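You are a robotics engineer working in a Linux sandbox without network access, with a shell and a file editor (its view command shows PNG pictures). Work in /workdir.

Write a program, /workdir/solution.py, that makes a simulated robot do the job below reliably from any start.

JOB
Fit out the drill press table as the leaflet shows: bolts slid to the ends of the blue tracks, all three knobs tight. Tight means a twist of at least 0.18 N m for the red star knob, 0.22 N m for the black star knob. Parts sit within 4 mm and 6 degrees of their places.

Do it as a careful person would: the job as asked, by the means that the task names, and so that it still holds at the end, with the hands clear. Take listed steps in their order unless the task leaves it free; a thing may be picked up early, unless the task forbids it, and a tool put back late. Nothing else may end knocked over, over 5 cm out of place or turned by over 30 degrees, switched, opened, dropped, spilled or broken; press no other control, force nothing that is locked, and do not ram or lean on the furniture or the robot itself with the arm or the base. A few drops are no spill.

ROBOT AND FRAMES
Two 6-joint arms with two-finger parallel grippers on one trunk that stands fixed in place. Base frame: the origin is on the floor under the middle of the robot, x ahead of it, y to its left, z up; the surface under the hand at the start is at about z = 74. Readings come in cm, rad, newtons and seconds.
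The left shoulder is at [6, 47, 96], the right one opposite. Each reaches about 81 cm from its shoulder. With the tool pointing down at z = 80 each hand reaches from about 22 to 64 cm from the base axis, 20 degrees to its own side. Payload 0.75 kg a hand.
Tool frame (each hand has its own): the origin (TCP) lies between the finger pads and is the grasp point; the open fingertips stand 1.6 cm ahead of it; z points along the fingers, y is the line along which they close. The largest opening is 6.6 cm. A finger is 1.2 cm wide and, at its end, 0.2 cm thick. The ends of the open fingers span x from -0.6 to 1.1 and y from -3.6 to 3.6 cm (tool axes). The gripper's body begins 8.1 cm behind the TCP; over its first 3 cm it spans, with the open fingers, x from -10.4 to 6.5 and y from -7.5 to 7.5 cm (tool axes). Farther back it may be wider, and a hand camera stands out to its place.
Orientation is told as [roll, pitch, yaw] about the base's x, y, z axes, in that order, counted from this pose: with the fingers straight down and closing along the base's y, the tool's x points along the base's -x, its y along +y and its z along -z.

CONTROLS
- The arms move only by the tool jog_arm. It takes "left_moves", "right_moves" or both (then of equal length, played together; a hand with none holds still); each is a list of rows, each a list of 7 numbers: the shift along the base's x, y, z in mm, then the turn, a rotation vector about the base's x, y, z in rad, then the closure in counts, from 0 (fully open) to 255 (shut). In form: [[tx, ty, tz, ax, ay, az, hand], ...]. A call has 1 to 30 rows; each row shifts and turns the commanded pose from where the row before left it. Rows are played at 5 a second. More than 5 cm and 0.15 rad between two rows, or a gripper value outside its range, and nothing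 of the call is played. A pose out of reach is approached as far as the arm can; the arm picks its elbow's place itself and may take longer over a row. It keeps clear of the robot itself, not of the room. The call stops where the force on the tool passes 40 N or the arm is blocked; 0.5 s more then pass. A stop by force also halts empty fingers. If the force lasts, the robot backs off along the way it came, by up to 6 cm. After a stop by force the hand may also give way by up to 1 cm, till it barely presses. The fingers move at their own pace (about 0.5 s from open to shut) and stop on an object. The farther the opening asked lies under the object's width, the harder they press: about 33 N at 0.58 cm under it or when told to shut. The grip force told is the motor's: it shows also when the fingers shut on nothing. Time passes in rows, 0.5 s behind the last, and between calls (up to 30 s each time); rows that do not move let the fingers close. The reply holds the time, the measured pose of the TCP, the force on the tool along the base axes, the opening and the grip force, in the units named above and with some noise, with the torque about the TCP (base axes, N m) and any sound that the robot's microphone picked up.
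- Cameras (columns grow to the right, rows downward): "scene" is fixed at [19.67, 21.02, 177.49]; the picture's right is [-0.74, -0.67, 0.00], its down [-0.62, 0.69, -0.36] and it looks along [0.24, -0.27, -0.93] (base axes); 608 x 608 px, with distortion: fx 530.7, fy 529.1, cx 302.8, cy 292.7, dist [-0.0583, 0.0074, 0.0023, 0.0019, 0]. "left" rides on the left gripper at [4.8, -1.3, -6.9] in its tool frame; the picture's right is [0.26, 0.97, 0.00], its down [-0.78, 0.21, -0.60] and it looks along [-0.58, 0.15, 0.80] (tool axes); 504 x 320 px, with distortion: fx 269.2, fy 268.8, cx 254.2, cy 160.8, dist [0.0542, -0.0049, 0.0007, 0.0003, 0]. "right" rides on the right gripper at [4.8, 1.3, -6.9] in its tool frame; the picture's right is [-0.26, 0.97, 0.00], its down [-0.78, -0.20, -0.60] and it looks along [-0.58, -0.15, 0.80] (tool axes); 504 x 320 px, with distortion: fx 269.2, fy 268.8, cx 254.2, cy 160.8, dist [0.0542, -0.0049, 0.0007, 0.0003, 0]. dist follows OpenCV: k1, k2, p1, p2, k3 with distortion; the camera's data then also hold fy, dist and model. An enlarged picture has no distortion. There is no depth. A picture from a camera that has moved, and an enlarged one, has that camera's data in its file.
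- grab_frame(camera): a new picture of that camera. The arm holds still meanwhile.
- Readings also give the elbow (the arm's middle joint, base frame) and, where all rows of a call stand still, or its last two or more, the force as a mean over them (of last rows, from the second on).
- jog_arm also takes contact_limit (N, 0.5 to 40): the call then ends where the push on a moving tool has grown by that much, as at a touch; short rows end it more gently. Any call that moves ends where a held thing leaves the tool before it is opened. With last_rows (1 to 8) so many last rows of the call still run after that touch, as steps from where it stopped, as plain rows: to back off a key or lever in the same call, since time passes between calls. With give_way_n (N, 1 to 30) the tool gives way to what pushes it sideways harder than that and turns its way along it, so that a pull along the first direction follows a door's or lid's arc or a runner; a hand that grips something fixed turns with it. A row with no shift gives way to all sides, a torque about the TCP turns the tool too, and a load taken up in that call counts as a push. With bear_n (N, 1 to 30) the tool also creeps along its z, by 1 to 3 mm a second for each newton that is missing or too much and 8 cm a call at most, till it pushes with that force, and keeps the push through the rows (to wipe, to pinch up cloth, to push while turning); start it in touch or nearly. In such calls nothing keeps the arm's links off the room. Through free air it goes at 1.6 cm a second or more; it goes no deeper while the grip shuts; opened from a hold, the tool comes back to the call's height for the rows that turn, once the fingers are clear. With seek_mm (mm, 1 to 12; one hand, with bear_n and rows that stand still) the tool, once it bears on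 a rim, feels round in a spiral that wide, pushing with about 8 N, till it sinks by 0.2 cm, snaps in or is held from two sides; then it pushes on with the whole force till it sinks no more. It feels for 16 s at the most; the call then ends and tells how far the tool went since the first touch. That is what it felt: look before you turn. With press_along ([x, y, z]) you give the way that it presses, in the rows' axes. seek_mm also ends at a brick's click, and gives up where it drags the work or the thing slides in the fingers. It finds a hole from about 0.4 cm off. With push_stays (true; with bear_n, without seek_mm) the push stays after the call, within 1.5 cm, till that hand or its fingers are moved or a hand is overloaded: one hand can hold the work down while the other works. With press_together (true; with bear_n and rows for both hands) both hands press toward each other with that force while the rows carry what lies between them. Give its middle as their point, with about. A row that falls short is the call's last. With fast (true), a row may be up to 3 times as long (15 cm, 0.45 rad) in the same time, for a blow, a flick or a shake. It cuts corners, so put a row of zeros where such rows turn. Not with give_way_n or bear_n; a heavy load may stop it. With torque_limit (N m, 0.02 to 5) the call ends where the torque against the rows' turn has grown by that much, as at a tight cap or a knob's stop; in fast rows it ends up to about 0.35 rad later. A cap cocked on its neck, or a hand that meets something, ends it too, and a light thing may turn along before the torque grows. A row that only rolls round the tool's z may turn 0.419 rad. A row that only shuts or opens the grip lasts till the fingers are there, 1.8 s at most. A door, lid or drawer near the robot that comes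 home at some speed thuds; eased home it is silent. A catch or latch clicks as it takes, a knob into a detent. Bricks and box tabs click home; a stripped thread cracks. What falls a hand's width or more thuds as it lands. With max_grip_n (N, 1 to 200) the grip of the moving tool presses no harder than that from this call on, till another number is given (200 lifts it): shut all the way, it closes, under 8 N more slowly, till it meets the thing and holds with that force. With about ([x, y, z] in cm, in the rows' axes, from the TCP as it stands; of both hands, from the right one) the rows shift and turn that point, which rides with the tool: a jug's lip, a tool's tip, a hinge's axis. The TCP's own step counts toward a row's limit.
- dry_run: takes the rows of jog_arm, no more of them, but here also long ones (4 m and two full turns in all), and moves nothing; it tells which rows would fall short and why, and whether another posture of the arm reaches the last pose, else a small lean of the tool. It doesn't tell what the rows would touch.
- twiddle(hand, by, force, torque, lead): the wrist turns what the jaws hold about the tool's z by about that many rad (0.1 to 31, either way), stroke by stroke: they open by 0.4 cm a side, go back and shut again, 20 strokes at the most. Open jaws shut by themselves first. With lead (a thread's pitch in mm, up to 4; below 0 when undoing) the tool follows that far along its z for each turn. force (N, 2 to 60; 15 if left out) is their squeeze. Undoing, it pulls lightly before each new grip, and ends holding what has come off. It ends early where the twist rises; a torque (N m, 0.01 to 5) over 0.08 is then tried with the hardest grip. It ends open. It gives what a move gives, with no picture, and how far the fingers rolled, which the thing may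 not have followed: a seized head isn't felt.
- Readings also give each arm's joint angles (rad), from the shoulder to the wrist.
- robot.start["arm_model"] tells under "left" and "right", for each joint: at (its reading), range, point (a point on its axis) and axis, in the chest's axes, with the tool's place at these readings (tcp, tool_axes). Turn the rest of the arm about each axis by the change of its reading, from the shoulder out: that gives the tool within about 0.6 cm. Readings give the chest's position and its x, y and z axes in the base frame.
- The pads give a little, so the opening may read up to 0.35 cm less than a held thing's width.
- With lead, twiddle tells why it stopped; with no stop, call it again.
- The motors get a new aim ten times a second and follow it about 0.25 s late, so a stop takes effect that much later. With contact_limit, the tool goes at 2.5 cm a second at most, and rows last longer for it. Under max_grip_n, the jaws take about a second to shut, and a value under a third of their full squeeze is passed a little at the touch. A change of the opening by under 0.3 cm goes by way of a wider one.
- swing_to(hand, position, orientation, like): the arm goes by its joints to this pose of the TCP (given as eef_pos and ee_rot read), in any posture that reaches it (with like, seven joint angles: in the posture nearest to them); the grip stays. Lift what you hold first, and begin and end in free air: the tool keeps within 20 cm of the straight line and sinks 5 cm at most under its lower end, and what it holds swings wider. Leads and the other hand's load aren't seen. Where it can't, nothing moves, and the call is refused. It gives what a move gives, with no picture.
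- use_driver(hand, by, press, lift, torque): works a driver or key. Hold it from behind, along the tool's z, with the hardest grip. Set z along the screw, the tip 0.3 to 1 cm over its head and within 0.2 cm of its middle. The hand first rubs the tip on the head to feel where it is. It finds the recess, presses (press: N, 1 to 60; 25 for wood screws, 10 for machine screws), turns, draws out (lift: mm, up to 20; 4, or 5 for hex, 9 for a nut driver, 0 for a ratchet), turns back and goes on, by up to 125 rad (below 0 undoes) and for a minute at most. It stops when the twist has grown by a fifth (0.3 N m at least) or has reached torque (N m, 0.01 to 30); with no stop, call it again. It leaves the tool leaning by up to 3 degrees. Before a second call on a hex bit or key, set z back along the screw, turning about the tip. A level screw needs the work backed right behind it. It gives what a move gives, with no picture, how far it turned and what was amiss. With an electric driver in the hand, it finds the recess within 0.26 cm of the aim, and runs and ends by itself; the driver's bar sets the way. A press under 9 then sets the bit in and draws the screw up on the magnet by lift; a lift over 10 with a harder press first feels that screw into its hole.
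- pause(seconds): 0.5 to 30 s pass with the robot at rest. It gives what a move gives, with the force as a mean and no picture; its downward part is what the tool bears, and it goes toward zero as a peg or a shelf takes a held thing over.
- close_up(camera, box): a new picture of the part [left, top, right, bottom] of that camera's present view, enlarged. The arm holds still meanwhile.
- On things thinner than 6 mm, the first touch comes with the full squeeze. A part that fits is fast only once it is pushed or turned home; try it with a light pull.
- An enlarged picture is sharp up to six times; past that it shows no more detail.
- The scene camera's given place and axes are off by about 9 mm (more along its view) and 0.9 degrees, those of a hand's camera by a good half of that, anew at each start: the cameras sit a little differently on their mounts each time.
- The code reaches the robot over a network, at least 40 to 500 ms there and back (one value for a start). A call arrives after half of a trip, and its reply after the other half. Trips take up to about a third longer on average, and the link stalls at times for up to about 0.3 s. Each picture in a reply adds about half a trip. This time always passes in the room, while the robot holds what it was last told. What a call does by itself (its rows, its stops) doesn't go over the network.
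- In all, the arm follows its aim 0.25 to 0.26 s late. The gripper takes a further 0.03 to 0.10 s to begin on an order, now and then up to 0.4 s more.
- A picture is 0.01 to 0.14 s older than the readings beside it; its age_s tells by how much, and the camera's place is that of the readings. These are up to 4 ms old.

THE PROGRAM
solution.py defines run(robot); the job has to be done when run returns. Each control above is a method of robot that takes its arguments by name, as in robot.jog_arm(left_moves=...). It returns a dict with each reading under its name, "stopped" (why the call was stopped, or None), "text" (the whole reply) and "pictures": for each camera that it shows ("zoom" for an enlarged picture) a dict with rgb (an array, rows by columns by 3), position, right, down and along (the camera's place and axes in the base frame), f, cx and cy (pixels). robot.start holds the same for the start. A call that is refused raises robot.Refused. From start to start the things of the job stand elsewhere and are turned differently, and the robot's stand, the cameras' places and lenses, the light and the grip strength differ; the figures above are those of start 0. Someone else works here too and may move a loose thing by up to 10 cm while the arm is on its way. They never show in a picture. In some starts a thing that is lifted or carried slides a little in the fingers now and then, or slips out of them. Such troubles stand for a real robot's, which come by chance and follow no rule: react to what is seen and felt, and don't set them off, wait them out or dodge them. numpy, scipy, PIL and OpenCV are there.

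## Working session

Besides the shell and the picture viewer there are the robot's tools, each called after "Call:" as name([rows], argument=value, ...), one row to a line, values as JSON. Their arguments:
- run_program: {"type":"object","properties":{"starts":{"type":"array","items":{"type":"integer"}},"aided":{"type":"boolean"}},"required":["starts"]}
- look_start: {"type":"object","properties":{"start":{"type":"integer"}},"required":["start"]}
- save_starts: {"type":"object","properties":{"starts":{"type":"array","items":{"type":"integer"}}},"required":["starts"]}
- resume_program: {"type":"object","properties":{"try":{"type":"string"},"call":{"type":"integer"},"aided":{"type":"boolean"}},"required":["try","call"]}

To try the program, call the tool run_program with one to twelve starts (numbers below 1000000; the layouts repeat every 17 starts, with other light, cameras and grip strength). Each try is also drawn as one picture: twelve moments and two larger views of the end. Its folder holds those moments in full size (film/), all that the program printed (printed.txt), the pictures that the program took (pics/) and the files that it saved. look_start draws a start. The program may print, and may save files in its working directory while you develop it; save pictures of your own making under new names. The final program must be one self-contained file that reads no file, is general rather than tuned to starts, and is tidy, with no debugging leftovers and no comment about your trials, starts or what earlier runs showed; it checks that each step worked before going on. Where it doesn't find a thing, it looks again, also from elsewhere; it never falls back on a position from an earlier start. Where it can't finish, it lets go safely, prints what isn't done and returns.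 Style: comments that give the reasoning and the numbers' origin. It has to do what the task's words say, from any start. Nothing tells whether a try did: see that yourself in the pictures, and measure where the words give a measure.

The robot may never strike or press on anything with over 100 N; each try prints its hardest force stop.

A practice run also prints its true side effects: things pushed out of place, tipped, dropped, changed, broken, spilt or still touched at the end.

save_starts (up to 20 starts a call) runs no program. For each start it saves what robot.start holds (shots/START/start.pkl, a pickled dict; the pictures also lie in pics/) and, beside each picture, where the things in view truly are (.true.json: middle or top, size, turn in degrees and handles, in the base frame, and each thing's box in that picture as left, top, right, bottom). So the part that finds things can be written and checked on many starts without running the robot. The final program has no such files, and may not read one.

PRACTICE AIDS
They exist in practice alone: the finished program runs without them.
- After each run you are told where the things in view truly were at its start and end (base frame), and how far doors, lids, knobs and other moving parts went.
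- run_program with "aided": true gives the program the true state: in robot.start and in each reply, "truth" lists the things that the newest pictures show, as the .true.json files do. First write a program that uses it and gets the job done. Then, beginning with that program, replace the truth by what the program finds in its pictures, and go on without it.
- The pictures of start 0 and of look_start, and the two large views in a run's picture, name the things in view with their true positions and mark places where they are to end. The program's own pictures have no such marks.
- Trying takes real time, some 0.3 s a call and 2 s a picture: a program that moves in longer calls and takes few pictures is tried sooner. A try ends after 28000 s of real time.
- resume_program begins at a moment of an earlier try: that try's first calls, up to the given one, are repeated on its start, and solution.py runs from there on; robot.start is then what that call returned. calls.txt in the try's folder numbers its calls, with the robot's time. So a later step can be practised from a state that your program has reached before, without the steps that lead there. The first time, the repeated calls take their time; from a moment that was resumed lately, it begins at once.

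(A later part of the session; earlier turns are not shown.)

```bash
cd /workdir; cat src/b_solid.py src/c_parts.py
```

```text
# ---------------------------------------------------------------- solids

# A colour is (mean log brightness, log red/green, log blue/green), measured in
# pictures against the bench mat beside it, so light and colour cast drop out.
# The last number is how far the brightness strays. Steel is grey on top, but
# its sides mirror the room, and may be brighter or darker than anything.
COLOURS = {
    "bench": (0.0, 0.0, 0.0, 0.2), "birch": (0.45, 0.2, -0.15, 0.2),
    "pocket": (0.1, 0.2, -0.17, 0.3), "blue": (-0.03, -0.5, 0.39, 0.2),
    "slot": (-0.35, -0.5, 0.4, 0.3), "cherry": (0.17, 0.5, -0.24, 0.2),
    "scale": (0.25, 0.26, -1.2, 0.25), "fibre": (0.09, 0.37, -0.22, 0.2),
    "walnut": (-0.14, 0.34, -0.06, 0.2), "bore": (-0.8, 0.45, -0.3, 0.5),
    "grey": (0.35, 0.08, 0.08, 0.2), "recess": (-0.4, 0.07, 0.1, 0.4),
    "steel": (0.4, 0.08, 0.09, 0.45), "mirror": (0.4, 0.08, 0.09, 1.0),
    "brass": (-0.1, 0.32, -0.54, 0.3),
    "black": (-0.8, 0.1, 0.07, 0.3), "red": (-0.35, 1.25, 0.0, 0.25),
    "gold": (0.3, 0.3, -0.5, 0.35), "thread": (-0.8, 0.55, -0.65, 0.5),
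    "finger": (-0.6, 0.14, 0.03, 0.7), "paper": (0.75, 0.08, 0.05, 0.2),
}
PAINT = {name: i for i, name in enumerate(COLOURS)}
PALETTE = np.array(list(COLOURS.values()))
# Side faces are darker than tops by this much; the rounded knobs show no such edge.
SHADE = np.array([0 if name in ("black", "red", "mirror") else 0.5 for name in COLOURS])
FAR = 1e6  # the depth of a ray that hits nothing


class Prism:
    """A convex solid between two level polygons, corners counterclockwise.

    A cut is taken away from the shape's other solids and paints what it bares.
    A solid that is not sharp hides things, but its edges are not looked for.
    A telling one must be found, as it alone shows which way round its shape is.
    """

    def __init__(self, outline, z0, z1, colour, top=None, cut=False, sharp=True, telling=False):
        self.paint, self.cut, self.sharp, self.telling = PAINT[colour], cut, sharp, telling
        low = np.c_[outline, np.full(len(outline), z0)]
        high = np.c_[outline if top is None else top, np.full(len(outline), z1)]
        sides = unit(np.cross(np.roll(low, -1, 0) - low, high - low))
        self.normals = np.r_[sides, [UP, -UP]]
        self.offsets = np.r_[(sides * low).sum(1), z1, -z0]
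        self.corners = np.r_[low, high]
        self.lines = [np.array(line) for a, b in
                      ((low, np.roll(low, -1, 0)), (high, np.roll(high, -1, 0)), (low, high))
                      for line in zip(a, b)]

    def edges(self, eye):
        return self.lines

    def distance(self, points):
        """A lower bound on the nearest point's distance; below zero if one is inside."""
        return (points @ self.normals.T - self.offsets).max(1).min(initial=FAR)

    def span(self, eye, rays):
        """Where each ray enters and leaves, and the normals that face it there."""
        rate = rays @ self.normals.T
        depth = (self.offsets - self.normals @ eye) / np.where(abs(rate) < 1e-9, 1e-9, rate)
        enter, leave = np.where(rate < 0, depth, -FAR), np.where(rate >= 0, depth, FAR)
        return (enter.max(1), leave.min(1),
                self.normals[enter.argmax(1)], -self.normals[leave.argmin(1)])


class Round(Prism):
    """An upright cylinder."""

    def __init__(self, radius, z0, z1, colour, at=(0, 0), **kind):
        self.radius, self.at, self.heights = radius, np.array(at, float), (z0, z1)
        x, y = at
        super().__init__(rectangle(x - radius, x + radius, y - radius, y + radius),
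                         z0, z1, colour, **kind)

    def rim(self, angles, z):
        return np.c_[self.at + self.radius * np.c_[np.cos(angles), np.sin(angles)],
                     np.broadcast_to(z, len(angles))]

    def edges(self, eye):
        rims = [self.rim(np.linspace(k, k + 1, 13) * np.pi / 2, z)
                for z in self.heights for k in range(4)]
        away = eye[:2] - self.at
        if norm(away) <= self.radius:
            return rims
        towards, half = np.arctan2(away[1], away[0]), np.arccos(self.radius / norm(away))
        return rims + [self.rim(np.full(2, towards + s * half), self.heights) for s in (-1, 1)]

    def span(self, eye, rays):
        enter, leave, front, back = super().span(eye, rays)
        away, flat = eye[:2] - self.at, rays[:, :2]
        a, b = (flat * flat).sum(1) + 1e-12, flat @ away
        root = b * b - a * (away @ away - self.radius ** 2)
        near, far = ((-b + s * np.sqrt(abs(root))) / a for s in (-1, 1))
        out = [np.c_[(away + flat * t[:, None]) / self.radius, 0 * t] for t in (near, far)]
        return (np.where(root > 0, np.maximum(enter, near), FAR), np.minimum(leave, far),
                np.where((near > enter)[:, None], out[0], front),
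                np.where((far < leave)[:, None], -out[1], back))


def rectangle(x0, x1, y0, y1):
    x0, x1, y0, y1 = *sorted((x0, x1)), *sorted((y0, y1))
    return np.array([(x0, y0), (x1, y0), (x1, y1), (x0, y1)], float)


def block(length, width, z0, z1, colour, at=(0, 0), **kind):
    return Prism(rectangle(-length / 2, length / 2, -width / 2, width / 2) + at,
                 z0, z1, colour, **kind)


class Shape:
    """Solids less cuts. It looks the same after a turn by its period."""

    def __init__(self, solids, period=2 * np.pi):
        self.solids, self.period = solids, period
        corners = np.concatenate([s.corners for s in solids if not s.cut])
        self.low, self.high = corners.min(0), corners.max(0)
        self.hull = Prism(rectangle(self.low[0], self.high[0], self.low[1], self.high[1]),
                          self.low[2], self.high[2], "bench")
        self.radius = norm(corners[:, :2]).max()
        self.top = self.from_above(min(0.8, self.radius / 5), 0)[0]

    def from_above(self, pitch, border):
        """Points on the top surface, their paints, and the points of the border around."""
        axes = [np.linspace(a - border + 0.01, b + border - 0.01,
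                            int((b - a + 2 * border) / pitch) + 2)
                for a, b in zip(self.low[:2], self.high[:2])]
        points = grid(*axes).reshape(-1, 3)
        depth, paint, _ = self.cast(1e4 * UP, points / 1e4 - UP)
        hit = depth < FAR
        points[hit, 2] = 1e4 - depth[hit]
        return points[hit], paint[hit], points[~hit]

    def cast(self, eye, rays):
        """The depth, paint and normal that each ray meets first."""
        depth, paint = np.full(len(rays), FAR), np.zeros(len(rays), int)
        normal = np.tile(UP, (len(rays), 1))
        enter, leave = self.hull.span(eye, rays)[:2]
        near = np.flatnonzero((enter <= leave) & (leave > 0))
        if not len(near):
            return depth, paint, normal
        spans = [(s, s.span(eye, rays[near])) for s in self.solids]
        cuts = [(s.paint, span) for s, span in spans if s.cut]
        for solid, (enter, leave, facing, _) in spans:
            if solid.cut:
                continue
            colour = np.full(len(near), solid.paint)
            for cut_paint, (begin, end, _, wall) in cuts * 2:  # twice: cuts overlap
                inside = (begin <= enter) & (enter < end)
                if inside.any():
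                    enter = np.where(inside, end, enter)
                    facing = np.where(inside[:, None], wall, facing)
                    colour[inside] = cut_paint
            hit = (0 < enter) & (enter < leave) & (enter < depth[near])
            depth[near[hit]], paint[near[hit]] = enter[hit], colour[hit]
            normal[near[hit]] = facing[hit]
        return depth, paint, normal


# ---------------------------------------------------------------- parts
# Sizes are measured in enlarged pictures and in the leaflet's view from above.
# Each part's origin is the middle of its foot. The table's x runs along the
# fence, and its y along the tracks, from their mouths to their ends.

SKIN = 0.002  # lets a cut or an inlay break the surface that it lies in
TABLE_TOP = 2.4
TRACK_X, TRACK_MOUTH, TRACK_END = 9.5, -9.5, 7.44
CHANNEL_FLOOR, CHANNEL_ROOF = TABLE_TOP - 0.82, TABLE_TOP - 0.28
POCKET_Y, POCKET_WIDTH, POCKET_FLOOR = -1.2, 5.74, 1.0
BOLT_LENGTH, HEAD_LENGTH, HEAD_HEIGHT = 5.4, 2.4, 0.35
FENCE_Y = TRACK_END - HEAD_LENGTH / 2  # where the bolts stand when they are home
FENCE_TOP, STUD_X, STUD_TOP = 3.6, 2.5, 5.6
BLOCK_ROOF, BLOCK_TOP = 2.62, 3.8
WASHER_TOP, KNOB_TOP = 0.25, 2.2
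BOARD_TOP, BOLT_SEAT, RIB_TOP = 1.4, 0.5, 2.2


def table_shape():
    top, at = TABLE_TOP, (0, POCKET_Y)
    solids = [block(28, 19, 0, top, "birch")]
    for length, width in ((POCKET_WIDTH, POCKET_WIDTH), (9.36, 2.36)):
        # The rim's 1 mm chamfer is as bright as the top; the edge shows below it.
        solids += [block(length, width, POCKET_FLOOR, top - 0.1, "pocket", at, cut=True),
                   block(length, width, top - 0.1 - SKIN, top + SKIN, "birch", at, cut=True,
                         sharp=False, top=at + rectangle(-0.5, 0.5, -0.5, 0.5)
                         * (length + 0.2, width + 0.2))]
    for x in (-TRACK_X, TRACK_X):
        def strip(half, out, end=TRACK_END):
            return rectangle(x - half, x + half, TRACK_MOUTH - out, end)
        flare = strip(0.6, 2 * SKIN, TRACK_MOUTH + 0.45)
        flare[2:, 0] = x + 0.43, x - 0.43
        solids += [Prism(strip(0.955, SKIN), top - 0.95, top + SKIN, "blue"),
                   Prism(strip(0.87, 2 * SKIN), CHANNEL_FLOOR, CHANNEL_ROOF, "slot", cut=True),
                   Prism(strip(0.435, 2 * SKIN), CHANNEL_ROOF - SKIN, top + 2 * SKIN, "slot",
                         cut=True),
                   Prism(flare, CHANNEL_ROOF - SKIN, top + 2 * SKIN, "slot", cut=True)]
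    return Shape(solids)


def octagon(radius):
    angles = np.arange(8) * np.pi / 4
    return radius * np.c_[np.cos(angles), np.sin(angles)]


def rod(radius, z0, z1, at=(0, 0), **kind):
    """A threaded rod with a chamfered, flat end."""
    return [Round(radius, z0, z1 - 0.18, "mirror", at, **kind),
            Prism(at + octagon(radius), z1 - 0.18, z1 - SKIN, "mirror",
                  top=at + octagon(radius - 0.1), sharp=False),
            Round(radius - 0.1, z1 - SKIN, z1, "steel", at, **kind)]


def bolt_shape():
    nose = [(0.65, 0.75), (0.25, HEAD_LENGTH / 2), (-0.25, HEAD_LENGTH / 2), (-0.65, 0.75)]
    head = np.r_[nose, -np.array(nose)]
    return Shape([Prism(head, 0, HEAD_HEIGHT - SKIN, "mirror"),
                  Prism(head, HEAD_HEIGHT - SKIN, HEAD_HEIGHT, "steel"),
                  *rod(0.395, HEAD_HEIGHT, BOLT_LENGTH)], np.pi)


def fence_shape():
    solids = [block(28, 4, 0, FENCE_TOP, "cherry"),
              block(27.2, 2 * SKIN, 2.04, 3.26, "scale", (0, -2)),
              *rod(0.29, FENCE_TOP, STUD_TOP, (STUD_X, 0), telling=True)]
    sunk = FENCE_TOP - 0.18
    for at in ((-TRACK_X, 0), (TRACK_X, 0)):  # the holes are countersunk
        solids += [Prism(at + octagon(0.5), sunk - SKIN, FENCE_TOP + SKIN, "cherry",
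                         top=at + octagon(0.75), cut=True, sharp=False),
                   Round(0.455, -SKIN, sunk, "bore", at, cut=True)]
    return Shape(solids)


def knob_shape(radius, hub, ring, colour):
    """A star of six barrel-shaped lobes on a hub, with a brass thread that shows on top."""
    solids = [Round(0.76 * radius, 1.0, KNOB_TOP, colour, sharp=False),
              Round(hub, 0, 1.0, colour),
              Round(ring, 0, KNOB_TOP + SKIN, "gold"),
              Round(0.81 * ring, -SKIN, KNOB_TOP + 2 * SKIN, "thread", cut=True)]
    for a in np.arange(6) * np.pi / 3:
        solids.append(Round(radius / 4, 1.15, 1.87, colour,
                            0.75 * radius * np.array([np.cos(a), np.sin(a)])))
    return Shape(solids, np.pi / 3)


TABLE, BOLT, FENCE = table_shape(), bolt_shape(), fence_shape()
BLACK_KNOB, RED_KNOB = knob_shape(2.0, 0.92, 0.543, "black"), knob_shape(1.5, 0.8, 0.44, "red")
INSERT = Shape([block(5.6, 5.6, 0, TABLE_TOP - POCKET_FLOOR, "fibre")], np.pi / 2)
WASHER = Shape([Round(1.2, 0, WASHER_TOP, "brass"),
                Round(0.47, -SKIN, WASHER_TOP + SKIN, "brass", cut=True)], np.pi / 12)
STOP_BLOCK = Shape([block(3.6, 6.4, 0, BLOCK_TOP, "walnut"),
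                    block(3.6 + SKIN, 4.2, -SKIN, BLOCK_ROOF, "walnut", cut=True),
                    Round(0.365, BLOCK_ROOF - SKIN, BLOCK_TOP + SKIN, "bore", cut=True)], np.pi)
BOLT_PLACES, WASHER_PLACES = (-7.5, -2.5), (2.5, 7.5)  # along the hardware board
BOARD = Shape([block(20, 6, 0, BOARD_TOP, "grey")]
              + [block(1.52, 2.62, BOLT_SEAT, BOARD_TOP + SKIN, "recess", (x, 0), cut=True)
                 for x in BOLT_PLACES]
              + [block(0.96, 5.0, BOARD_TOP, RIB_TOP, "grey", (x, 0)) for x in WASHER_PLACES])
LEAFLET = Shape([Prism(rectangle(-21, 21, -0.1, 0.1), 0, 26.5, "paper",  # A3, leaning back
                       top=rectangle(-21, 21, 13.3, 13.5))])

TIP = 1.6  # the fingertips' lead on the TCP, from the task


@functools.lru_cache(64)
def jaws_shape(gap):
    """Both fingers in the tool's axes: wedges, as fitted to their outline at three openings."""
    def section(z, side):
        back = TIP - z
        return rectangle(-0.05 - 0.348 * back, 0.94 + 0.203 * back,
                         side * (gap / 2 + 0.094 * back), side * (gap / 2 + 0.145 + 0.426 * back))
    return Shape([Prism(section(z0, side), z0, z1, "finger", top=section(z1, side), sharp=z1 > 0)
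                  for z0, z1 in ((-1.5, TIP), (-6, -1.5)) for side in (-1, 1)])


# The gripper's body, as the task gives it, and the camera on its side.
HAND = [Prism(rectangle(-10.4, 6.5, -7.5, 7.5), -22, -8.1, "finger"),
        Prism(rectangle(2.8, 7.0, -3.5, 3.5), -8.1, -6.0, "finger")]
```

```bash
cd /workdir; cat src/d_edges.py src/e_belief.py
```

```text
# ---------------------------------------------------------------- pictures

def colour_of(rgb):
    logs = np.log(np.maximum(rgb, 0) + 6)  # the 6 tames the grain in the blacks
    return np.stack([logs.mean(-1), logs[..., 0] - logs[..., 1],
                     logs[..., 2] - logs[..., 1]], -1)


class Picture:
    """A picture with its lens. The camera's axes are right, down and along."""

    def __init__(self, data, camera):
        self.camera, self.rgb = camera, np.asarray(data["rgb"], np.float32)
        self.size = np.array(self.rgb.shape[1::-1])
        self.f = np.array([data["f"], data.get("fy", data["f"])])
        self.centre = np.array([data["cx"], data["cy"]])
        self.dist = data.get("dist", [0] * 5)
        self.read = pose(squared([data[k] for k in ("right", "down", "along")]),
                         data["position"])
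        self.covered = np.zeros((1, 1), bool)  # a coarse mask of what stands before the lens

    def project(self, points):
        """Pixels of points in the camera's axes; far outside where not in view."""
        z = np.maximum(points[..., 2], 0.5)
        x, y = (np.clip(points[..., i] / z, -1.6, 1.6) for i in (0, 1))
        k1, k2, p1, p2 = self.dist[:4]
        r = x * x + y * y
        gain = 1 + k1 * r + k2 * r * r
        pixels = self.centre + self.f * np.stack(
            [x * gain + 2 * p1 * x * y + p2 * (r + 2 * x * x),
             y * gain + 2 * p2 * x * y + p1 * (r + 2 * y * y)], -1)
        return np.where(points[..., 2:] > 0.5, pixels, -1e4)

    def shows(self, pixels, border=0):
        return ((pixels >= border) & (pixels <= self.size - 1 - border)).all(-1)

    def cover(self, things):
        """Mark the pixels that these things hide, and a margin for their models' errors."""
        pixels = (np.indices((63, 40)).T.reshape(-1, 2) + 0.5) * self.size / (63, 40)
        rays = np.c_[(pixels - self.centre) / self.f, np.ones(len(pixels))]
        rays[:, :2] -= (self.project(rays) - pixels) / self.f  # undoes the distortion
        depth = render(staged(things, self.camera), rays)[0].reshape(40, 63)
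        self.covered = ndimage.binary_dilation(depth < FAR, iterations=2)

    def clear(self, pixels):
        cells = np.clip(pixels / self.size, 0, 0.999)[..., ::-1] * self.covered.shape
        return self.shows(pixels) & ~self.covered[tuple(np.moveaxis(cells.astype(int), -1, 0))]

    def sample(self, pixels):
        pixels = pixels.astype(np.float32)
        return cv2.remap(self.rgb, pixels[..., 0], pixels[..., 1], cv2.INTER_CUBIC,
                         borderMode=cv2.BORDER_REPLICATE)


def staged(things, camera, x=None):
    """A scene for a camera: each known thing's shape, its pose in the camera and its up."""
    back = inv(camera.pose(x))
    return [(t.shape, back @ t.pose(x), t.pose(x)[2, :3]) for t in things if t.known]


def render(scene, rays):
    """Depth and expected colour along rays."""
    depth, colour = np.full(len(rays), FAR), np.tile(PALETTE[0], (len(rays), 1))
    for shape, T, up in scene:
        d, paint, normal = shape.cast(inv(T)[:3, 3], rays @ T[:3, :3])
        hit = d < depth
        depth[hit], colour[hit] = d[hit], PALETTE[paint[hit]]
        colour[hit, 0] += SHADE[paint[hit]] * (np.maximum(normal[hit] @ up, 0) - 1)
    return depth, colour


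def likeliest(score, covariance, count):
    """The step that scores best for its likelihood, by draws that close in on it."""
    draws, best = np.random.default_rng(0), np.zeros(6)
    root = np.linalg.cholesky(covariance + 1e-12 * np.eye(6))
    for size in (1.0, 0.5, 0.25, 0.12):
        tried = np.r_[[best], best + size * draws.normal(size=(count, 6))]
        best = tried[(score(tried @ root.T, size) - 0.003 * (tried ** 2).sum(1)).argmax()]
    return root @ best


class Patch:
    """The colours that a shape and its surroundings should show, at points strewn over it."""

    WEIGHT = np.array([1, 2.5, 2.5])  # hue counts for more: shadows leave it alone

    def __init__(self, picture, shape, T, scene):
        self.picture, self.T = picture, T
        border = np.array([1, 1, 0]) * (0.5 + 0.1 * shape.radius)
        seen = apply(T, np.random.default_rng(0).uniform(
            shape.low - border, shape.high + border, (500, 3)))
        rays = seen / np.maximum(seen[:, 2:], 0.5)
        depth = shape.cast(inv(T)[:3, 3], rays @ T[:3, :3])[0][:, None]
        self.points = apply(inv(T), np.where(depth < FAR, rays * depth, seen))
        self.colours = render(scene, rays)[1][:, :3] * self.WEIGHT

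    def likeness(self, steps, size=None):
        """How the picture correlates with them after each step; less if little is in view."""
        moved = self.points @ Rotation.from_rotvec(steps[:, 3:]).as_matrix().transpose(0, 2, 1)
        pixels = self.picture.project(apply(self.T, moved + steps[:, None, :3]))
        clear = self.picture.clear(pixels)[..., None]
        a, b = ((c - (c * clear).sum(1, keepdims=True) / (clear.sum(1, keepdims=True) + 1e-6))
                * clear for c in (colour_of(self.picture.sample(pixels)) * self.WEIGHT,
                                  self.colours))
        return ((a * b).sum((1, 2)) / np.sqrt((a * a).sum((1, 2)) * (b * b).sum((1, 2)) + 1e-6)
                * np.minimum(1, clear.mean((1, 2)) / 0.4))


class Edges:
    """Points on those edges of a shape that should show, and where they do show."""

    SPACING = 5  # pixels between points; each is averaged over as many
    FLANK = 2.5  # pixels from an edge at which its two colours are read

    def __init__(self, picture, shape, T, scene):
        self.picture = picture
        outlines = [(s, line) for s in shape.solids if s.sharp for line in s.edges(inv(T)[:3, 3])]
        points, along, lines = self.strew(outlines, T)
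        seen = apply(T, points)
        pixels = picture.project(seen)
        along = unit(picture.project(apply(T, points + 0.01 * along)) - pixels)
        across = np.c_[-along[:, 1], along[:, 0]]
        rays = np.concatenate([seen / seen[:, 2:] + np.c_[across * s / picture.f, 0 * lines]
                               for s in (-self.FLANK, -0.5, 0.5, self.FLANK)])
        depth, colour = render(scene, rays)
        gap = depth.reshape(4, -1)[1:3] - seen[:, 2]
        far_a, a, b, far_b = colour.reshape(4, -1, 4)
        # Kept: not hidden, with a contrast, and with no other edge close beside it.
        keep = ((gap.min(0) > -0.3) & (gap.min(0) < 0.3) & (abs(b - a).max(1) > 0.17)
                & (abs(far_a - a).max(1) < 0.2) & (abs(far_b - b).max(1) < 0.2))
        self.points, self.lines, self.pixels = points[keep], lines[keep], pixels[keep]
        self.across, self.depth = across[keep], seen[keep, 2]
        self.contrast = (b - a)[keep, :3]
        self.stray = np.hypot(a[keep, 3], b[keep, 3])
        self.telling = np.array([s.telling for s, _ in outlines])[self.lines]

    def strew(self, outlines, T):
        picture, found = self.picture, [np.zeros((0, 7))]
        for number, (_, line) in enumerate(outlines):
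            if len(line) == 2:  # in pieces, since one end may lie far out of view
                line = np.linspace(*line, 25)
            pixels = picture.project(apply(T, line))
            inside = picture.shows(pixels, -150)
            run = np.r_[0, np.cumsum(norm(np.diff(pixels, axis=0)) * inside[1:] * inside[:-1])]
            count = int(run[-1] / self.SPACING + 0.5)
            if count:
                at = (np.arange(count) + 0.5) * run[-1] / count
                i = np.searchsorted(run, at) - 1
                piece = line[i + 1] - line[i]
                found.append(np.c_[line[i] + piece * ((at - run[i]) / np.diff(run)[i])[:, None],
                                   unit(piece), np.full(count, number)])
        found = np.concatenate(found)
        found = found[picture.shows(picture.project(apply(T, found[:, :3])), 5)]
        return found[:, :3], found[:, 3:6], found[:, 6].astype(int)

    def slopes(self, T):
        """Pixels across each edge for a small step of the shape, in its own axes."""
        seen = apply(T, self.points)
        g = self.across * self.picture.f / seen[:, 2:]
        g = np.c_[g, -(g * seen[:, :2]).sum(1) / seen[:, 2]] @ T[:3, :3]
        return np.c_[g, np.cross(self.points, g)]

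    def moved(self, T):
        """Pixels by which each point has moved across its edge with the shape at T."""
        return ((self.picture.project(apply(T, self.points)) - self.pixels) * self.across).sum(1)

    def scan(self, reach):
        """Score the steps in colour within reach pixels of each point, by half pixels."""
        flank = int(2 * self.FLANK)
        s = np.arange(-2 * reach - flank, 2 * reach + flank + 1) / 2
        line = self.pixels[:, None] + self.across[:, None] * s[:, None]
        along = self.across[:, None, ::-1] * (1, -1)
        rgb = sum(self.picture.sample(line + k * along) for k in range(-2, 3)) / 5
        steep = ndimage.convolve1d(norm(np.gradient(rgb, axis=1)), [0.25, 0.5, 0.25], axis=1)
        before, here, after = (steep[:, flank + k:len(s) - flank + k] for k in (-1, 0, 1))
        a, b = rgb[:, :-2 * flank], rgb[:, 2 * flank:]
        found, wanted = colour_of(b) - colour_of(a), self.contrast[:, None]
        # Shade gathers in slots and at a thing's foot. It deepens a step and washes out its hue.
        deeper = np.maximum(0, (found[..., 0] - wanted[..., 0]) * np.sign(wanted[..., 0]))
        hue = (0.05 + 0.25 * abs(wanted[..., 1:]).max(-1) + self.stray[:, None] ** 3 / 2
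               + 0.1 * deeper)
        spread = np.stack([self.stray[:, None] + 0.25 * abs(wanted[..., 0]) + 0.6 * deeper,
                           hue, hue], -1)
        agrees = np.where(self.stray[:, None] < 1,  # at a mirror, any step will do
                          (found * Patch.WEIGHT * unit(wanted * Patch.WEIGHT)).sum(-1),
                          norm(found * Patch.WEIGHT))
        crisp = here / (norm(b - a) + 10)  # a shadow's border is soft, an edge is not
        self.score = (np.exp(-0.5 * (((found - wanted) / spread) ** 2).sum(-1))
                      * np.clip(agrees / 0.3, 0, 1) * np.clip(crisp / 0.1, 0, 1) ** 2
                      * (here >= before) * (here > after) * (here > 1.5))
        self.offsets = s[flank:-flank] + 0.25 * (before - after) / np.minimum(
            before - 2 * here + after, -1e-6)
        self.reach = reach

    def vote(self, slopes, covariance):
        """The offsets of the likely pose that most points agree on."""
        def votes(steps, size):
            slack = max(3.0, 0.6 * size * self.reach)
            score = ndimage.gaussian_filter1d(ndimage.maximum_filter1d(
                self.score ** 0.5, int(slack), axis=1), slack / 3, axis=1)
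            at = np.rint(2 * (steps @ slopes.T + self.reach)).astype(int)
            return (score[np.arange(len(slopes)), np.clip(at, 0, 4 * self.reach)]
                    * (abs(at - 2 * self.reach) <= 2 * self.reach)).mean(1)
        return slopes @ likeliest(votes, covariance, 600)

    def pick(self, expected, width):
        """The best step near the expected offsets, and whether there is one."""
        grid = np.arange(-2 * self.reach, 2 * self.reach + 1) / 2
        score = self.score * np.exp(-0.5 * ((grid - expected[:, None]) / width) ** 2)
        return self.offsets[np.arange(len(score)), score.argmax(1)], score.max(1) > 0.08


# ---------------------------------------------------------------- belief

class Belief:
    """A Kalman filter over the corrections to all poses and calibrations."""

    def __init__(self):
        self.x, self.P = np.zeros(0), np.zeros((0, 0))

    def add(self, spread):
        slots = len(self.x) + np.arange(len(spread))
        self.x, self.P = np.pad(self.x, (0, len(slots))), np.pad(self.P, (0, len(slots)))
        self.reset(slots, spread)
        return slots

    def reset(self, slots, spread):
        self.x[slots] = self.P[slots] = self.P[:, slots] = 0
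        self.P[slots, slots] = np.square(spread)

    def fade(self, slots, kept, noise):
        self.x[slots] *= kept
        self.P[slots] *= kept
        self.P[:, slots] *= kept
        self.P[np.ix_(slots, slots)] += noise

    def derivative(self, function, x, slots):
        """How a pose steps, in its own axes, with each correction."""
        back, result = inv(function(x)), np.zeros((6, len(x)))
        for i in set(slots):
            T = back @ function(x + 1e-4 * (np.arange(len(x)) == i))
            result[:, i] = np.r_[T[:3, 3], T[2, 1], T[0, 2], T[1, 0]] / 1e-4
        return result

    def updated(self, x, H, misses, weights):
        """The belief after measurements that were linearised at x."""
        A = H.T @ (H * weights[:, None])
        P = np.linalg.solve(np.eye(len(x)) + self.P @ A, self.P)
        return self.x + P @ (H.T @ (weights * misses) + A @ (x - self.x)), (P + P.T) / 2


class Frame:
    """Something with an uncertain pose, in the room or riding on a parent."""

    def __init__(self, belief, base=np.eye(4), spread=np.zeros(6), parent=None):
        self.belief, self.own = belief, belief.add(np.zeros(6))
        self.put(base, spread, parent)

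    def put(self, base, spread, parent=None):
        self.base, self.parent = base, parent
        self.belief.reset(self.own, spread)

    def loosen(self, spread, frame=None):
        """Allow for a slip, given along and about its own axes or those of a pose."""
        T = np.eye(4) if frame is None else inv(self.pose()) @ frame
        R = T[:3, :3]
        root = np.block([[R, np.cross(T[:3, 3], R.T).T], [0 * R, R]]) * spread
        self.belief.fade(self.own, 1.0, root @ root.T)

    def slots(self):
        return np.r_[self.own, self.parent.slots()] if self.parent else self.own

    def local(self, x=None):
        return self.base @ step((self.belief.x if x is None else x)[self.own])

    def pose(self, x=None):
        return self.parent.pose(x) @ self.local(x) if self.parent else self.local(x)


class Thing(Frame):
    """A part of the job. Until it has been found, its place is not known."""

    def __init__(self, belief, name, shape):
        super().__init__(belief)
        self.name, self.shape, self.known = name, shape, False

    def put(self, base, spread, parent=None):
        super().put(base, spread, parent)
        self.known = True

    def resting(self, slack):
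        """The spread of a pose that may be off by slack cm, but lies flat on its support."""
        return slack * np.array([1, 1, 0.005, 0.0005, 0.0005, min(0.2, 1 / self.shape.radius)])

    def supports(self):
        """What it rides on, down to the thing on the bench or the arm."""
        below = self.parent.supports() if isinstance(self.parent, Thing) else []
        return [self.parent, *below] if self.parent else []


def sight(picture, thing, T):
    """Take in that a search found the thing at T, to about 6 mm across the line of sight."""
    belief, camera = thing.belief, picture.camera
    D = belief.derivative(lambda x: inv(camera.pose(x)) @ thing.pose(x), belief.x,
                          np.r_[thing.slots(), camera.slots()])
    miss = step_of(inv(thing.pose()) @ T)
    ray = unit(apply(inv(thing.pose()), camera.pose()[:3, 3]))
    across = np.eye(3) - np.outer(ray, ray)
    belief.x, belief.P = belief.updated(
        belief.x, np.r_[across @ D[:3], D[5:]],
        np.r_[across @ miss[:3], wrap(miss[5], thing.shape.period)],
        1 / np.array([0.6, 0.6, 0.6, 0.8 / thing.shape.radius]) ** 2)


def align(picture, thing, others):
    """Fit a thing to a picture; the belief is left as it is.

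    Returns the share of the expected edge points that were found, or None if
    too little of the thing is in view to tell, and the belief after the fit.
    """
    belief, camera = thing.belief, picture.camera
    slots = np.r_[thing.slots(), camera.slots()]
    things = [thing] + [t for t in others if t is not thing]

    def in_camera(x):
        return inv(camera.pose(x)) @ thing.pose(x)

    def by_edges(x, P):
        for attempt in range(4):
            T = in_camera(x)
            edges = Edges(picture, thing.shape, T, staged(things, camera, x))
            if len(edges.points) < 10:
                return None, x, P
            D, slopes = belief.derivative(in_camera, x, slots), edges.slopes(T)
            covariance = D @ P @ D.T
            doubt = np.sqrt(((slopes @ covariance) * slopes).sum(1).max())
            edges.scan(int(np.clip(3 * doubt, 6 if attempt == 1 else 3, 60)))
            expected = edges.vote(slopes, covariance) if doubt > 1.5 else np.zeros(len(slopes))
            width = (2.0 + 0.05 * edges.reach, 3.0, 1.5, 1.5)[attempt]
            offsets, found = edges.pick(expected, width)
            # An edge is located to 0.25 px and modelled to 0.12 mm. Its points share
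            # these errors, so a whole edge counts as no more than four points.
            sigma = np.hypot(0.25, 0.012 * picture.f[0] / edges.depth)
            count = np.bincount(edges.lines, found)[edges.lines]
            weights = found * np.minimum(1, 4 / (count + 1e-6)) / sigma ** 2
            misses, off = offsets, offsets - expected
            for scale in (width, width / 2, 0, 0):
                robust = 1 / (1 + (off / np.maximum(scale, 2 * sigma)) ** 2)
                x, P = belief.updated(x, slopes @ D, misses, weights * robust)
                misses = off = offsets - edges.moved(in_camera(x))
            if attempt and abs(offsets - misses).max() < 1:
                break
        # Long edges count less in the share, so that a part slid along them is noticed.
        found &= abs(misses) < 0.5 + 2.5 * sigma
        share = np.average(found, weights=np.bincount(edges.lines)[edges.lines] ** -0.5)
        if edges.telling.sum() > 7:
            # Where there is only wood, its grain passes for a third of these points.
            share = min(share, max(0.01, 1.5 * found[edges.telling].mean() - 0.5))
        return share, x, P

    x, P = belief.x, belief.P
    D = belief.derivative(in_camera, x, slots)
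    covariance = D @ P @ D.T + 1e-12 * np.eye(6)
    doubt = np.sqrt(np.diag(covariance) @ np.repeat([0.5, 0.5 * thing.shape.radius ** 2], 3))
    near = 0.05 + 0.025 * thing.shape.radius
    if doubt < 2 * near:
        return by_edges(x, P)
    # Edges are easily mistaken for each other from far off. So the colours lead the way too.
    patch = Patch(picture, thing.shape, in_camera(x),
                  staged([t for t in things if t is thing or t.name != "fingers"], camera))
    jump = P @ D.T @ np.linalg.solve(covariance, likeliest(patch.likeness, covariance, 400))
    led = by_edges(x + jump, P * (near / doubt) ** 2)
    return led if (led[0] or 0) > 0.8 else max(led, by_edges(x, P), key=lambda fit: fit[0] or 0)
```

```bash
cd /workdir; cat src/g_search.py src/h_cell.py
```

```text
# ---------------------------------------------------------------- search

class Survey:
    """One picture, laid flat on a grid over the bench, to find things anywhere in it."""

    PITCH = 0.5
    GRID = grid(np.arange(12, 92, PITCH), np.arange(-75, 80, PITCH))

    def __init__(self, picture):
        self.picture, self.layers = picture, {}
        self.back = inv(picture.camera.pose())
        # The mat is the commonest colour in the middle of the bench. Its brightness
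        # is followed from place to place, as the light falls off.
        colour, seen = self.layer(0)
        middle = seen & (abs(self.GRID[..., 0] - 45) < 20) & (abs(self.GRID[..., 1]) < 55)
        sample = colour[middle & (colour[..., 1] < 0.1)][::7]
        if len(sample) < 50:
            raise Failed("the picture does not show the bench")
        guesses = sample[::len(sample) // 50]
        near = (abs(sample - guesses[:, None]) < (0.2, 0.04, 0.04)).all(-1)
        self.mat = sample[near[near.sum(1).argmax()]].mean(0)
        self.bare = seen & (abs(colour - self.mat) < (0.6, 0.08, 0.08)).all(-1)
        self.light = (ndimage.gaussian_filter((colour[..., 0] - self.mat[0]) * self.bare, 12)
                      / (ndimage.gaussian_filter(self.bare * 1.0, 12) + 0.02))

    def layer(self, height):
        """The colours over the grid at this height, and where the picture shows them."""
        if height not in self.layers:
            pixels = self.picture.project(apply(self.back, self.GRID + (BENCH + height) * UP))
            self.layers[height] = colour_of(self.picture.sample(pixels)), self.picture.clear(pixels)
        return self.layers[height]

    def likeness(self, paint, height):
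        colour, seen = self.layer(height)
        off = colour - self.mat - PALETTE[paint, :3]
        off[..., 0] -= self.light
        hue = 0.06 + 0.25 * abs(PALETTE[paint, 1:3]).max()
        return np.where(seen, 1 / (1 + ((off / (1.3 * PALETTE[paint, 3], hue, hue)) ** 2).sum(-1)
                                   ** 2 / 4), 0.2).astype(np.float32)

    def candidates(self, shape, floor=0.0, count=4):
        """Likely poses of a shape: its colours from above, with other colours around."""
        points, paints, border = shape.from_above(min(0.5, shape.radius / 8), 1.2)
        away, nearest = cKDTree(points[:, :2]).query(border[:, :2])
        border[:, 2] = points[nearest, 2]
        # Only the foot of a tall thing counts, as the rest may reach out of the picture.
        low = points[:, 2] < 4
        points, paints, border = points[low], paints[low], border[low[nearest] & (away > 0.6)]
        groups = [(p, points[paints == p], min(1, 8 * (paints == p).mean())) for p in set(paints)]
        groups += [(np.bincount(paints).argmax(), border, -1), (PAINT["bench"], border, 0.6)]
        draws, probes, maps = np.random.default_rng(0), [], {}
        pad = int((shape.radius + 3) / self.PITCH)
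        for paint, places, weight in groups:
            places = draws.permutation(places)[:int(60 * abs(weight)) + 1]
            for place in places:
                key = paint, round(floor + place[2])
                if key not in maps:
                    maps[key] = np.pad(self.likeness(*key), pad)
                probes.append((maps[key], place, np.float32(weight / len(places))))
        rows, columns = self.GRID.shape[:2]
        best, yaws = np.full((rows, columns), -FAR), np.zeros((rows, columns))
        for yaw in np.arange(0, shape.period, 0.7 / shape.radius / (1 + (shape.radius < 3))):
            score, R = np.zeros((rows, columns), np.float32), turn(UP * yaw)
            for likeness, place, weight in probes:
                i, j = pad + np.rint((R @ place)[:2] / self.PITCH).astype(int)
                score += weight * likeness[i:i + rows, j:j + columns]
            yaws[score > best], best = yaw, np.maximum(best, score)
        peaks = np.argwhere((best == ndimage.maximum_filter(best, 9)) & (best > 0.45))
        return [level(*self.GRID[i, j, :2], BENCH + floor, yaws[i, j])
                for i, j in sorted(peaks, key=lambda peak: -best[tuple(peak)])[:count]]

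    def bench(self):
        """The outline of the bench: the hull of the largest stretch of bare mat."""
        labels = ndimage.label(ndimage.binary_opening(self.bare, iterations=2))[0]
        largest = labels == np.bincount(labels.ravel())[1:].argmax() + 1
        places = self.GRID[largest]
        return places[ConvexHull(places[:, :2]).vertices] + BENCH * UP


# ---------------------------------------------------------------- the work place

class Cell:
    """The robot and the things on its bench: looking, finding and moving about."""

    def __init__(self, robot):
        self.robot, self.belief = robot, Belief()
        self.arms = [Arm(robot, self.belief, side) for side in ("left", "right")]
        self.view = Picture(robot.start["pictures"]["scene"], None)
        self.camera = Frame(self.belief, self.view.read, [0.9, 0.9, 1.5, 0.016, 0.016, 0.016])
        self.things, self.table, self.outline = [], None, None

    def add(self, kind, *details, **more):
        self.things.append(kind(self.belief, *details, **more))
        return self.things[-1]

    # ---- looking

    def picture(self, point=None, size=None):
        """From the scene camera, like Arm.picture."""
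        if point is None:
            return Picture(self.robot.grab_frame(camera="scene")["pictures"]["scene"], self.camera)
        return Picture(enlarge(self.robot, "scene", self.view,
                               apply(inv(self.camera.pose()), point), size), self.camera)

    def scenery(self):
        return self.things + [arm.jaws for arm in self.arms]

    def fit(self, picture, thing, least=0.5, slips=(np.zeros(6),), frame=None):
        """Take in how a thing shows, if at least this share of its edges is found.

        It may have slipped, by the spreads given in rising order. One picture tells
        little of depth, so a larger slip is only believed where it fits clearly better.
        Returns whether it was found, or None if the picture does not cover its place.
        """
        belief, best, shares = self.belief, None, []
        before = belief.x, belief.P
        for slip in slips:
            belief.P = before[1].copy()
            thing.loosen(slip, frame)
            share, *after = align(picture, thing, self.scenery())
            shares.append(share)
            if (share or 0) >= least:
                best, least = after, share + 0.12
            if least > 0.87 and best or shares[0] is None:
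                break
        belief.x, belief.P = best or before
        return None if shares[0] is None else bool(best)

    def calibrate(self, arm):
        """Find the camera's mount from where the fingers show, open and nearly shut."""
        found = []
        for gap, point in ((OPENING, None), (2.5, apply(arm.pose(), TIP / 2 * UP))):
            arm.grip(gap)
            picture = arm.picture(point, 4.5)
            picture.cover([])
            found.append(self.fit(picture, arm.jaws, 0.7))
        arm.grip(OPENING)
        return all(found)

    def confirm(self, eye, picture, thing, T, support):
        """Score by edges and colours that the thing lies at T, either way round.

        Returns the score, which is 2 at best, and the state of the belief if it does.
        """
        belief, shape, pictures = self.belief, thing.shape, [picture]
        middle = apply(T, shape.high[2] / 2 * UP)
        if shape.radius * picture.f[0] < 30 * norm(middle - picture.camera.pose()[:3, 3]):
            pictures = [eye.picture(middle, 2 * shape.radius + 6)]
        elif any(solid.telling for solid in shape.solids):
            pictures.append(eye.picture(middle, 12))
        before, results = self.state(thing), [(0, None)]
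        for flip in (0, np.pi) if shape.period > 4 else (0,):
            X = T @ level(0, 0, 0, flip)
            thing.put(inv(support.pose()) @ X if support else X, thing.resting(4), support)
            sight(pictures[0], thing, X)
            least = 1
            for shot in pictures:
                share, belief.x, belief.P = align(shot, thing, self.scenery())
                least = min(least, share or 0)
            alike = Patch(pictures[0], shape, inv(picture.camera.pose()) @ thing.pose(),
                          staged(self.things, picture.camera)).likeness(np.zeros((1, 6)))[0]
            if least > 0.42 and alike > 0.3:
                results.append((least + alike, self.state(thing)))
            self.restore(thing, before)
        return max(results, key=lambda result: result[0])

    def state(self, thing):
        return self.belief.x.copy(), self.belief.P.copy(), thing.base, thing.parent, thing.known

    def restore(self, thing, state):
        self.belief.x, self.belief.P = state[0].copy(), state[1].copy()
        thing.base, thing.parent, thing.known = state[2:]

    def search(self, eye, picture, things, support=None):
        """Look for these things all over a picture. Returns those that are still missing."""
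        survey, missing = Survey(picture), []
        floor = support.shape.high[2] if support else 0.0
        for thing in things:
            others = [t for t in self.things
                      if t.known and t not in (thing, support) and thing not in t.supports()]
            best, kept = 0.9, None
            for T in survey.candidates(thing.shape, floor):
                # The leaflet's drawings look like the parts, and one knob like the other.
                ray = apply(inv(picture.camera.pose()), T[None, :3, 3] + thing.shape.high[2] * UP)
                if (best < 1.45 and render(staged(others, picture.camera), ray)[0][0] == FAR
                        and all(norm(T[:3, 3] - t.pose()[:3, 3]) > 2.5 for t in others)):
                    score, state = self.confirm(eye, picture, thing, T, support)
                    if score > best:
                        best, kept = score, state
            if kept:
                self.restore(thing, kept)
            else:
                missing.append(thing)
        if eye is self and self.outline is None:
            self.outline = [apply(inv(self.camera.pose()), p) for p in survey.bench()]
        return missing

    def find(self, things, needed=True):
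        """Search from the scene camera, then with each hand over its half of the bench."""
        def scan(eye, missing):
            picture = eye.picture()
            missing = self.search(eye, picture, missing)
            small = [thing for thing in missing if thing.shape.radius < 5]
            if small and self.table.known:  # they may have fallen on the table
                self.search(eye, picture, small, self.table)
            return [thing for thing in missing if not thing.known]

        for thing in things:
            thing.known = False
        for arm in self.arms:
            self.park(arm)
        things = scan(self, things)
        for arm, (out, swing) in itertools.product(
                self.arms, ((30, 0.2), (30, 0.9), (46, 0.8), (46, 0.3), (42, -0.2))):
            if things and needed:
                heading = -swing * np.sign(arm.chain.shoulder[1])
                place = apply(level(*arm.chain.shoulder[:2], BENCH + 24, heading), (out, 0, 0))
                self.travel(arm, pointing(place, heading, -0.15))
                things = scan(arm, things)
        if things and needed:
            raise Failed(f"the {things[0].name} is not to be seen")

    def spot(self, picture, thing):
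        """Fit a thing and what it lies on, and notice if one of them has been moved."""
        base, *upper = *thing.supports()[::-1], thing
        for loose in (base, *upper[-1:]):
            if self.fit(picture, loose, 0.5, (loose.resting(0.04), loose.resting(0.8))) is False:
                raise Lost(loose)

    def visit(self, arm, thing, aside=0.0):
        """Look at a thing from above, with the whole of it in view."""
        place = thing.pose()[:3, 3]
        heading = np.arctan2(*(place - arm.chain.shoulder)[1::-1]) + aside
        self.travel(arm, arm.drawn_in(pointing(place, heading, 0) @ shift(8, 0, -20), 4.0))
        picture = arm.picture()
        self.spot(picture, thing)
        return picture

    # ---- moving about

    def obstacles(self, *skipped):
        return np.concatenate([apply(t.pose(), t.shape.top) for t in self.things
                               if t.known and t not in skipped] + [np.zeros((0, 3))])

    @staticmethod
    def clearance(T, gap, points, load=None):
        """The room around the hand at T. The fingers, placed by sight, need 7 mm less."""
        points = apply(inv(T), points[norm(points - T[:3, 3]) < 30])
        room = [solid.distance(points) for solid in HAND]
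        room += [solid.distance(points) + 0.7 for solid in jaws_shape(round(gap, 2)).solids]
        if load:
            room.append(load.shape.hull.distance(apply(inv(load.local()), points)))
        return min(*room, apply(T, HAND[0].corners)[:, 2].min() - BENCH)

    def park(self, arm):
        """Fold an arm at its own side, out of the way and out of the scene camera's view."""
        if not arm.parked:
            heading = 0.9 * np.sign(arm.chain.shoulder[1])
            place = apply(level(*arm.chain.shoulder[:2], BENCH + 26, heading), (26, 0, 0))
            if arm.parked is None:
                arm.swing(arm.joints_for(pointing(place, heading, 0)))
            else:
                self.travel(arm, pointing(place, heading, 0), alone=False)
            arm.parked = True

    def travel(self, arm, T, alone=True):
        """Go up, over and down to T, no higher than is needed to stay clear."""
        for other in self.arms:
            if alone and other is not arm:
                self.park(other)
        arm.parked, points, load = False, self.obstacles(arm.held), arm.held
        hull = apply(load.local(), load.shape.hull.corners) if load else np.array([TIP * UP])
        for attempt in range(3):
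            start = arm.pose()
            hang = max(-(hull @ X[2, :3]).min() for X in (start, T))
            # Loose parts stand up to 6 cm high, also where they are not known to be.
            for height, inward in itertools.product((7.5, 11, 15, 21), (0, 0.3, 0.6)):
                up, over = (arm.drawn_in(shift(z=max(0, BENCH + height + hang - X[2, 3])) @ X)
                            for X in (start, T))
                a, b = arm.joints_for(up), arm.joints_for(over)
                share = np.linspace(0, 1, int(abs(b - a).max() / 0.06) + 2)[:, None]
                across = a + (b - a) * share + np.sin(np.pi * share) * inward * np.array(
                    [0, -1, 1.3, 0, -0.3, 0])
                poses = [arm.pose(q=q) for q in across]
                if all(self.clearance(X, arm.gap, points, load) > min(
                        2.5, 0.9 + 0.3 * min(norm(X[:3, 3] - Y[:3, 3]) for Y in (up, over)))
                       and apply(X, hull)[:, 2].min() > BENCH + 6.5 for X in poses):
                    break
            else:
                raise Failed("there is no clear way for the hand")
            way = list(across[2::2]) + [b] + arm.line(T, over)
            if arm.adrift:
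                arm.follow(arm.line(up))
                arm.swing(a + SAG)
            else:
                way = arm.line(up) + way
            if arm.follow(way):
                arm.learn()
                return
        raise Failed("the arm is blocked on its way")
```

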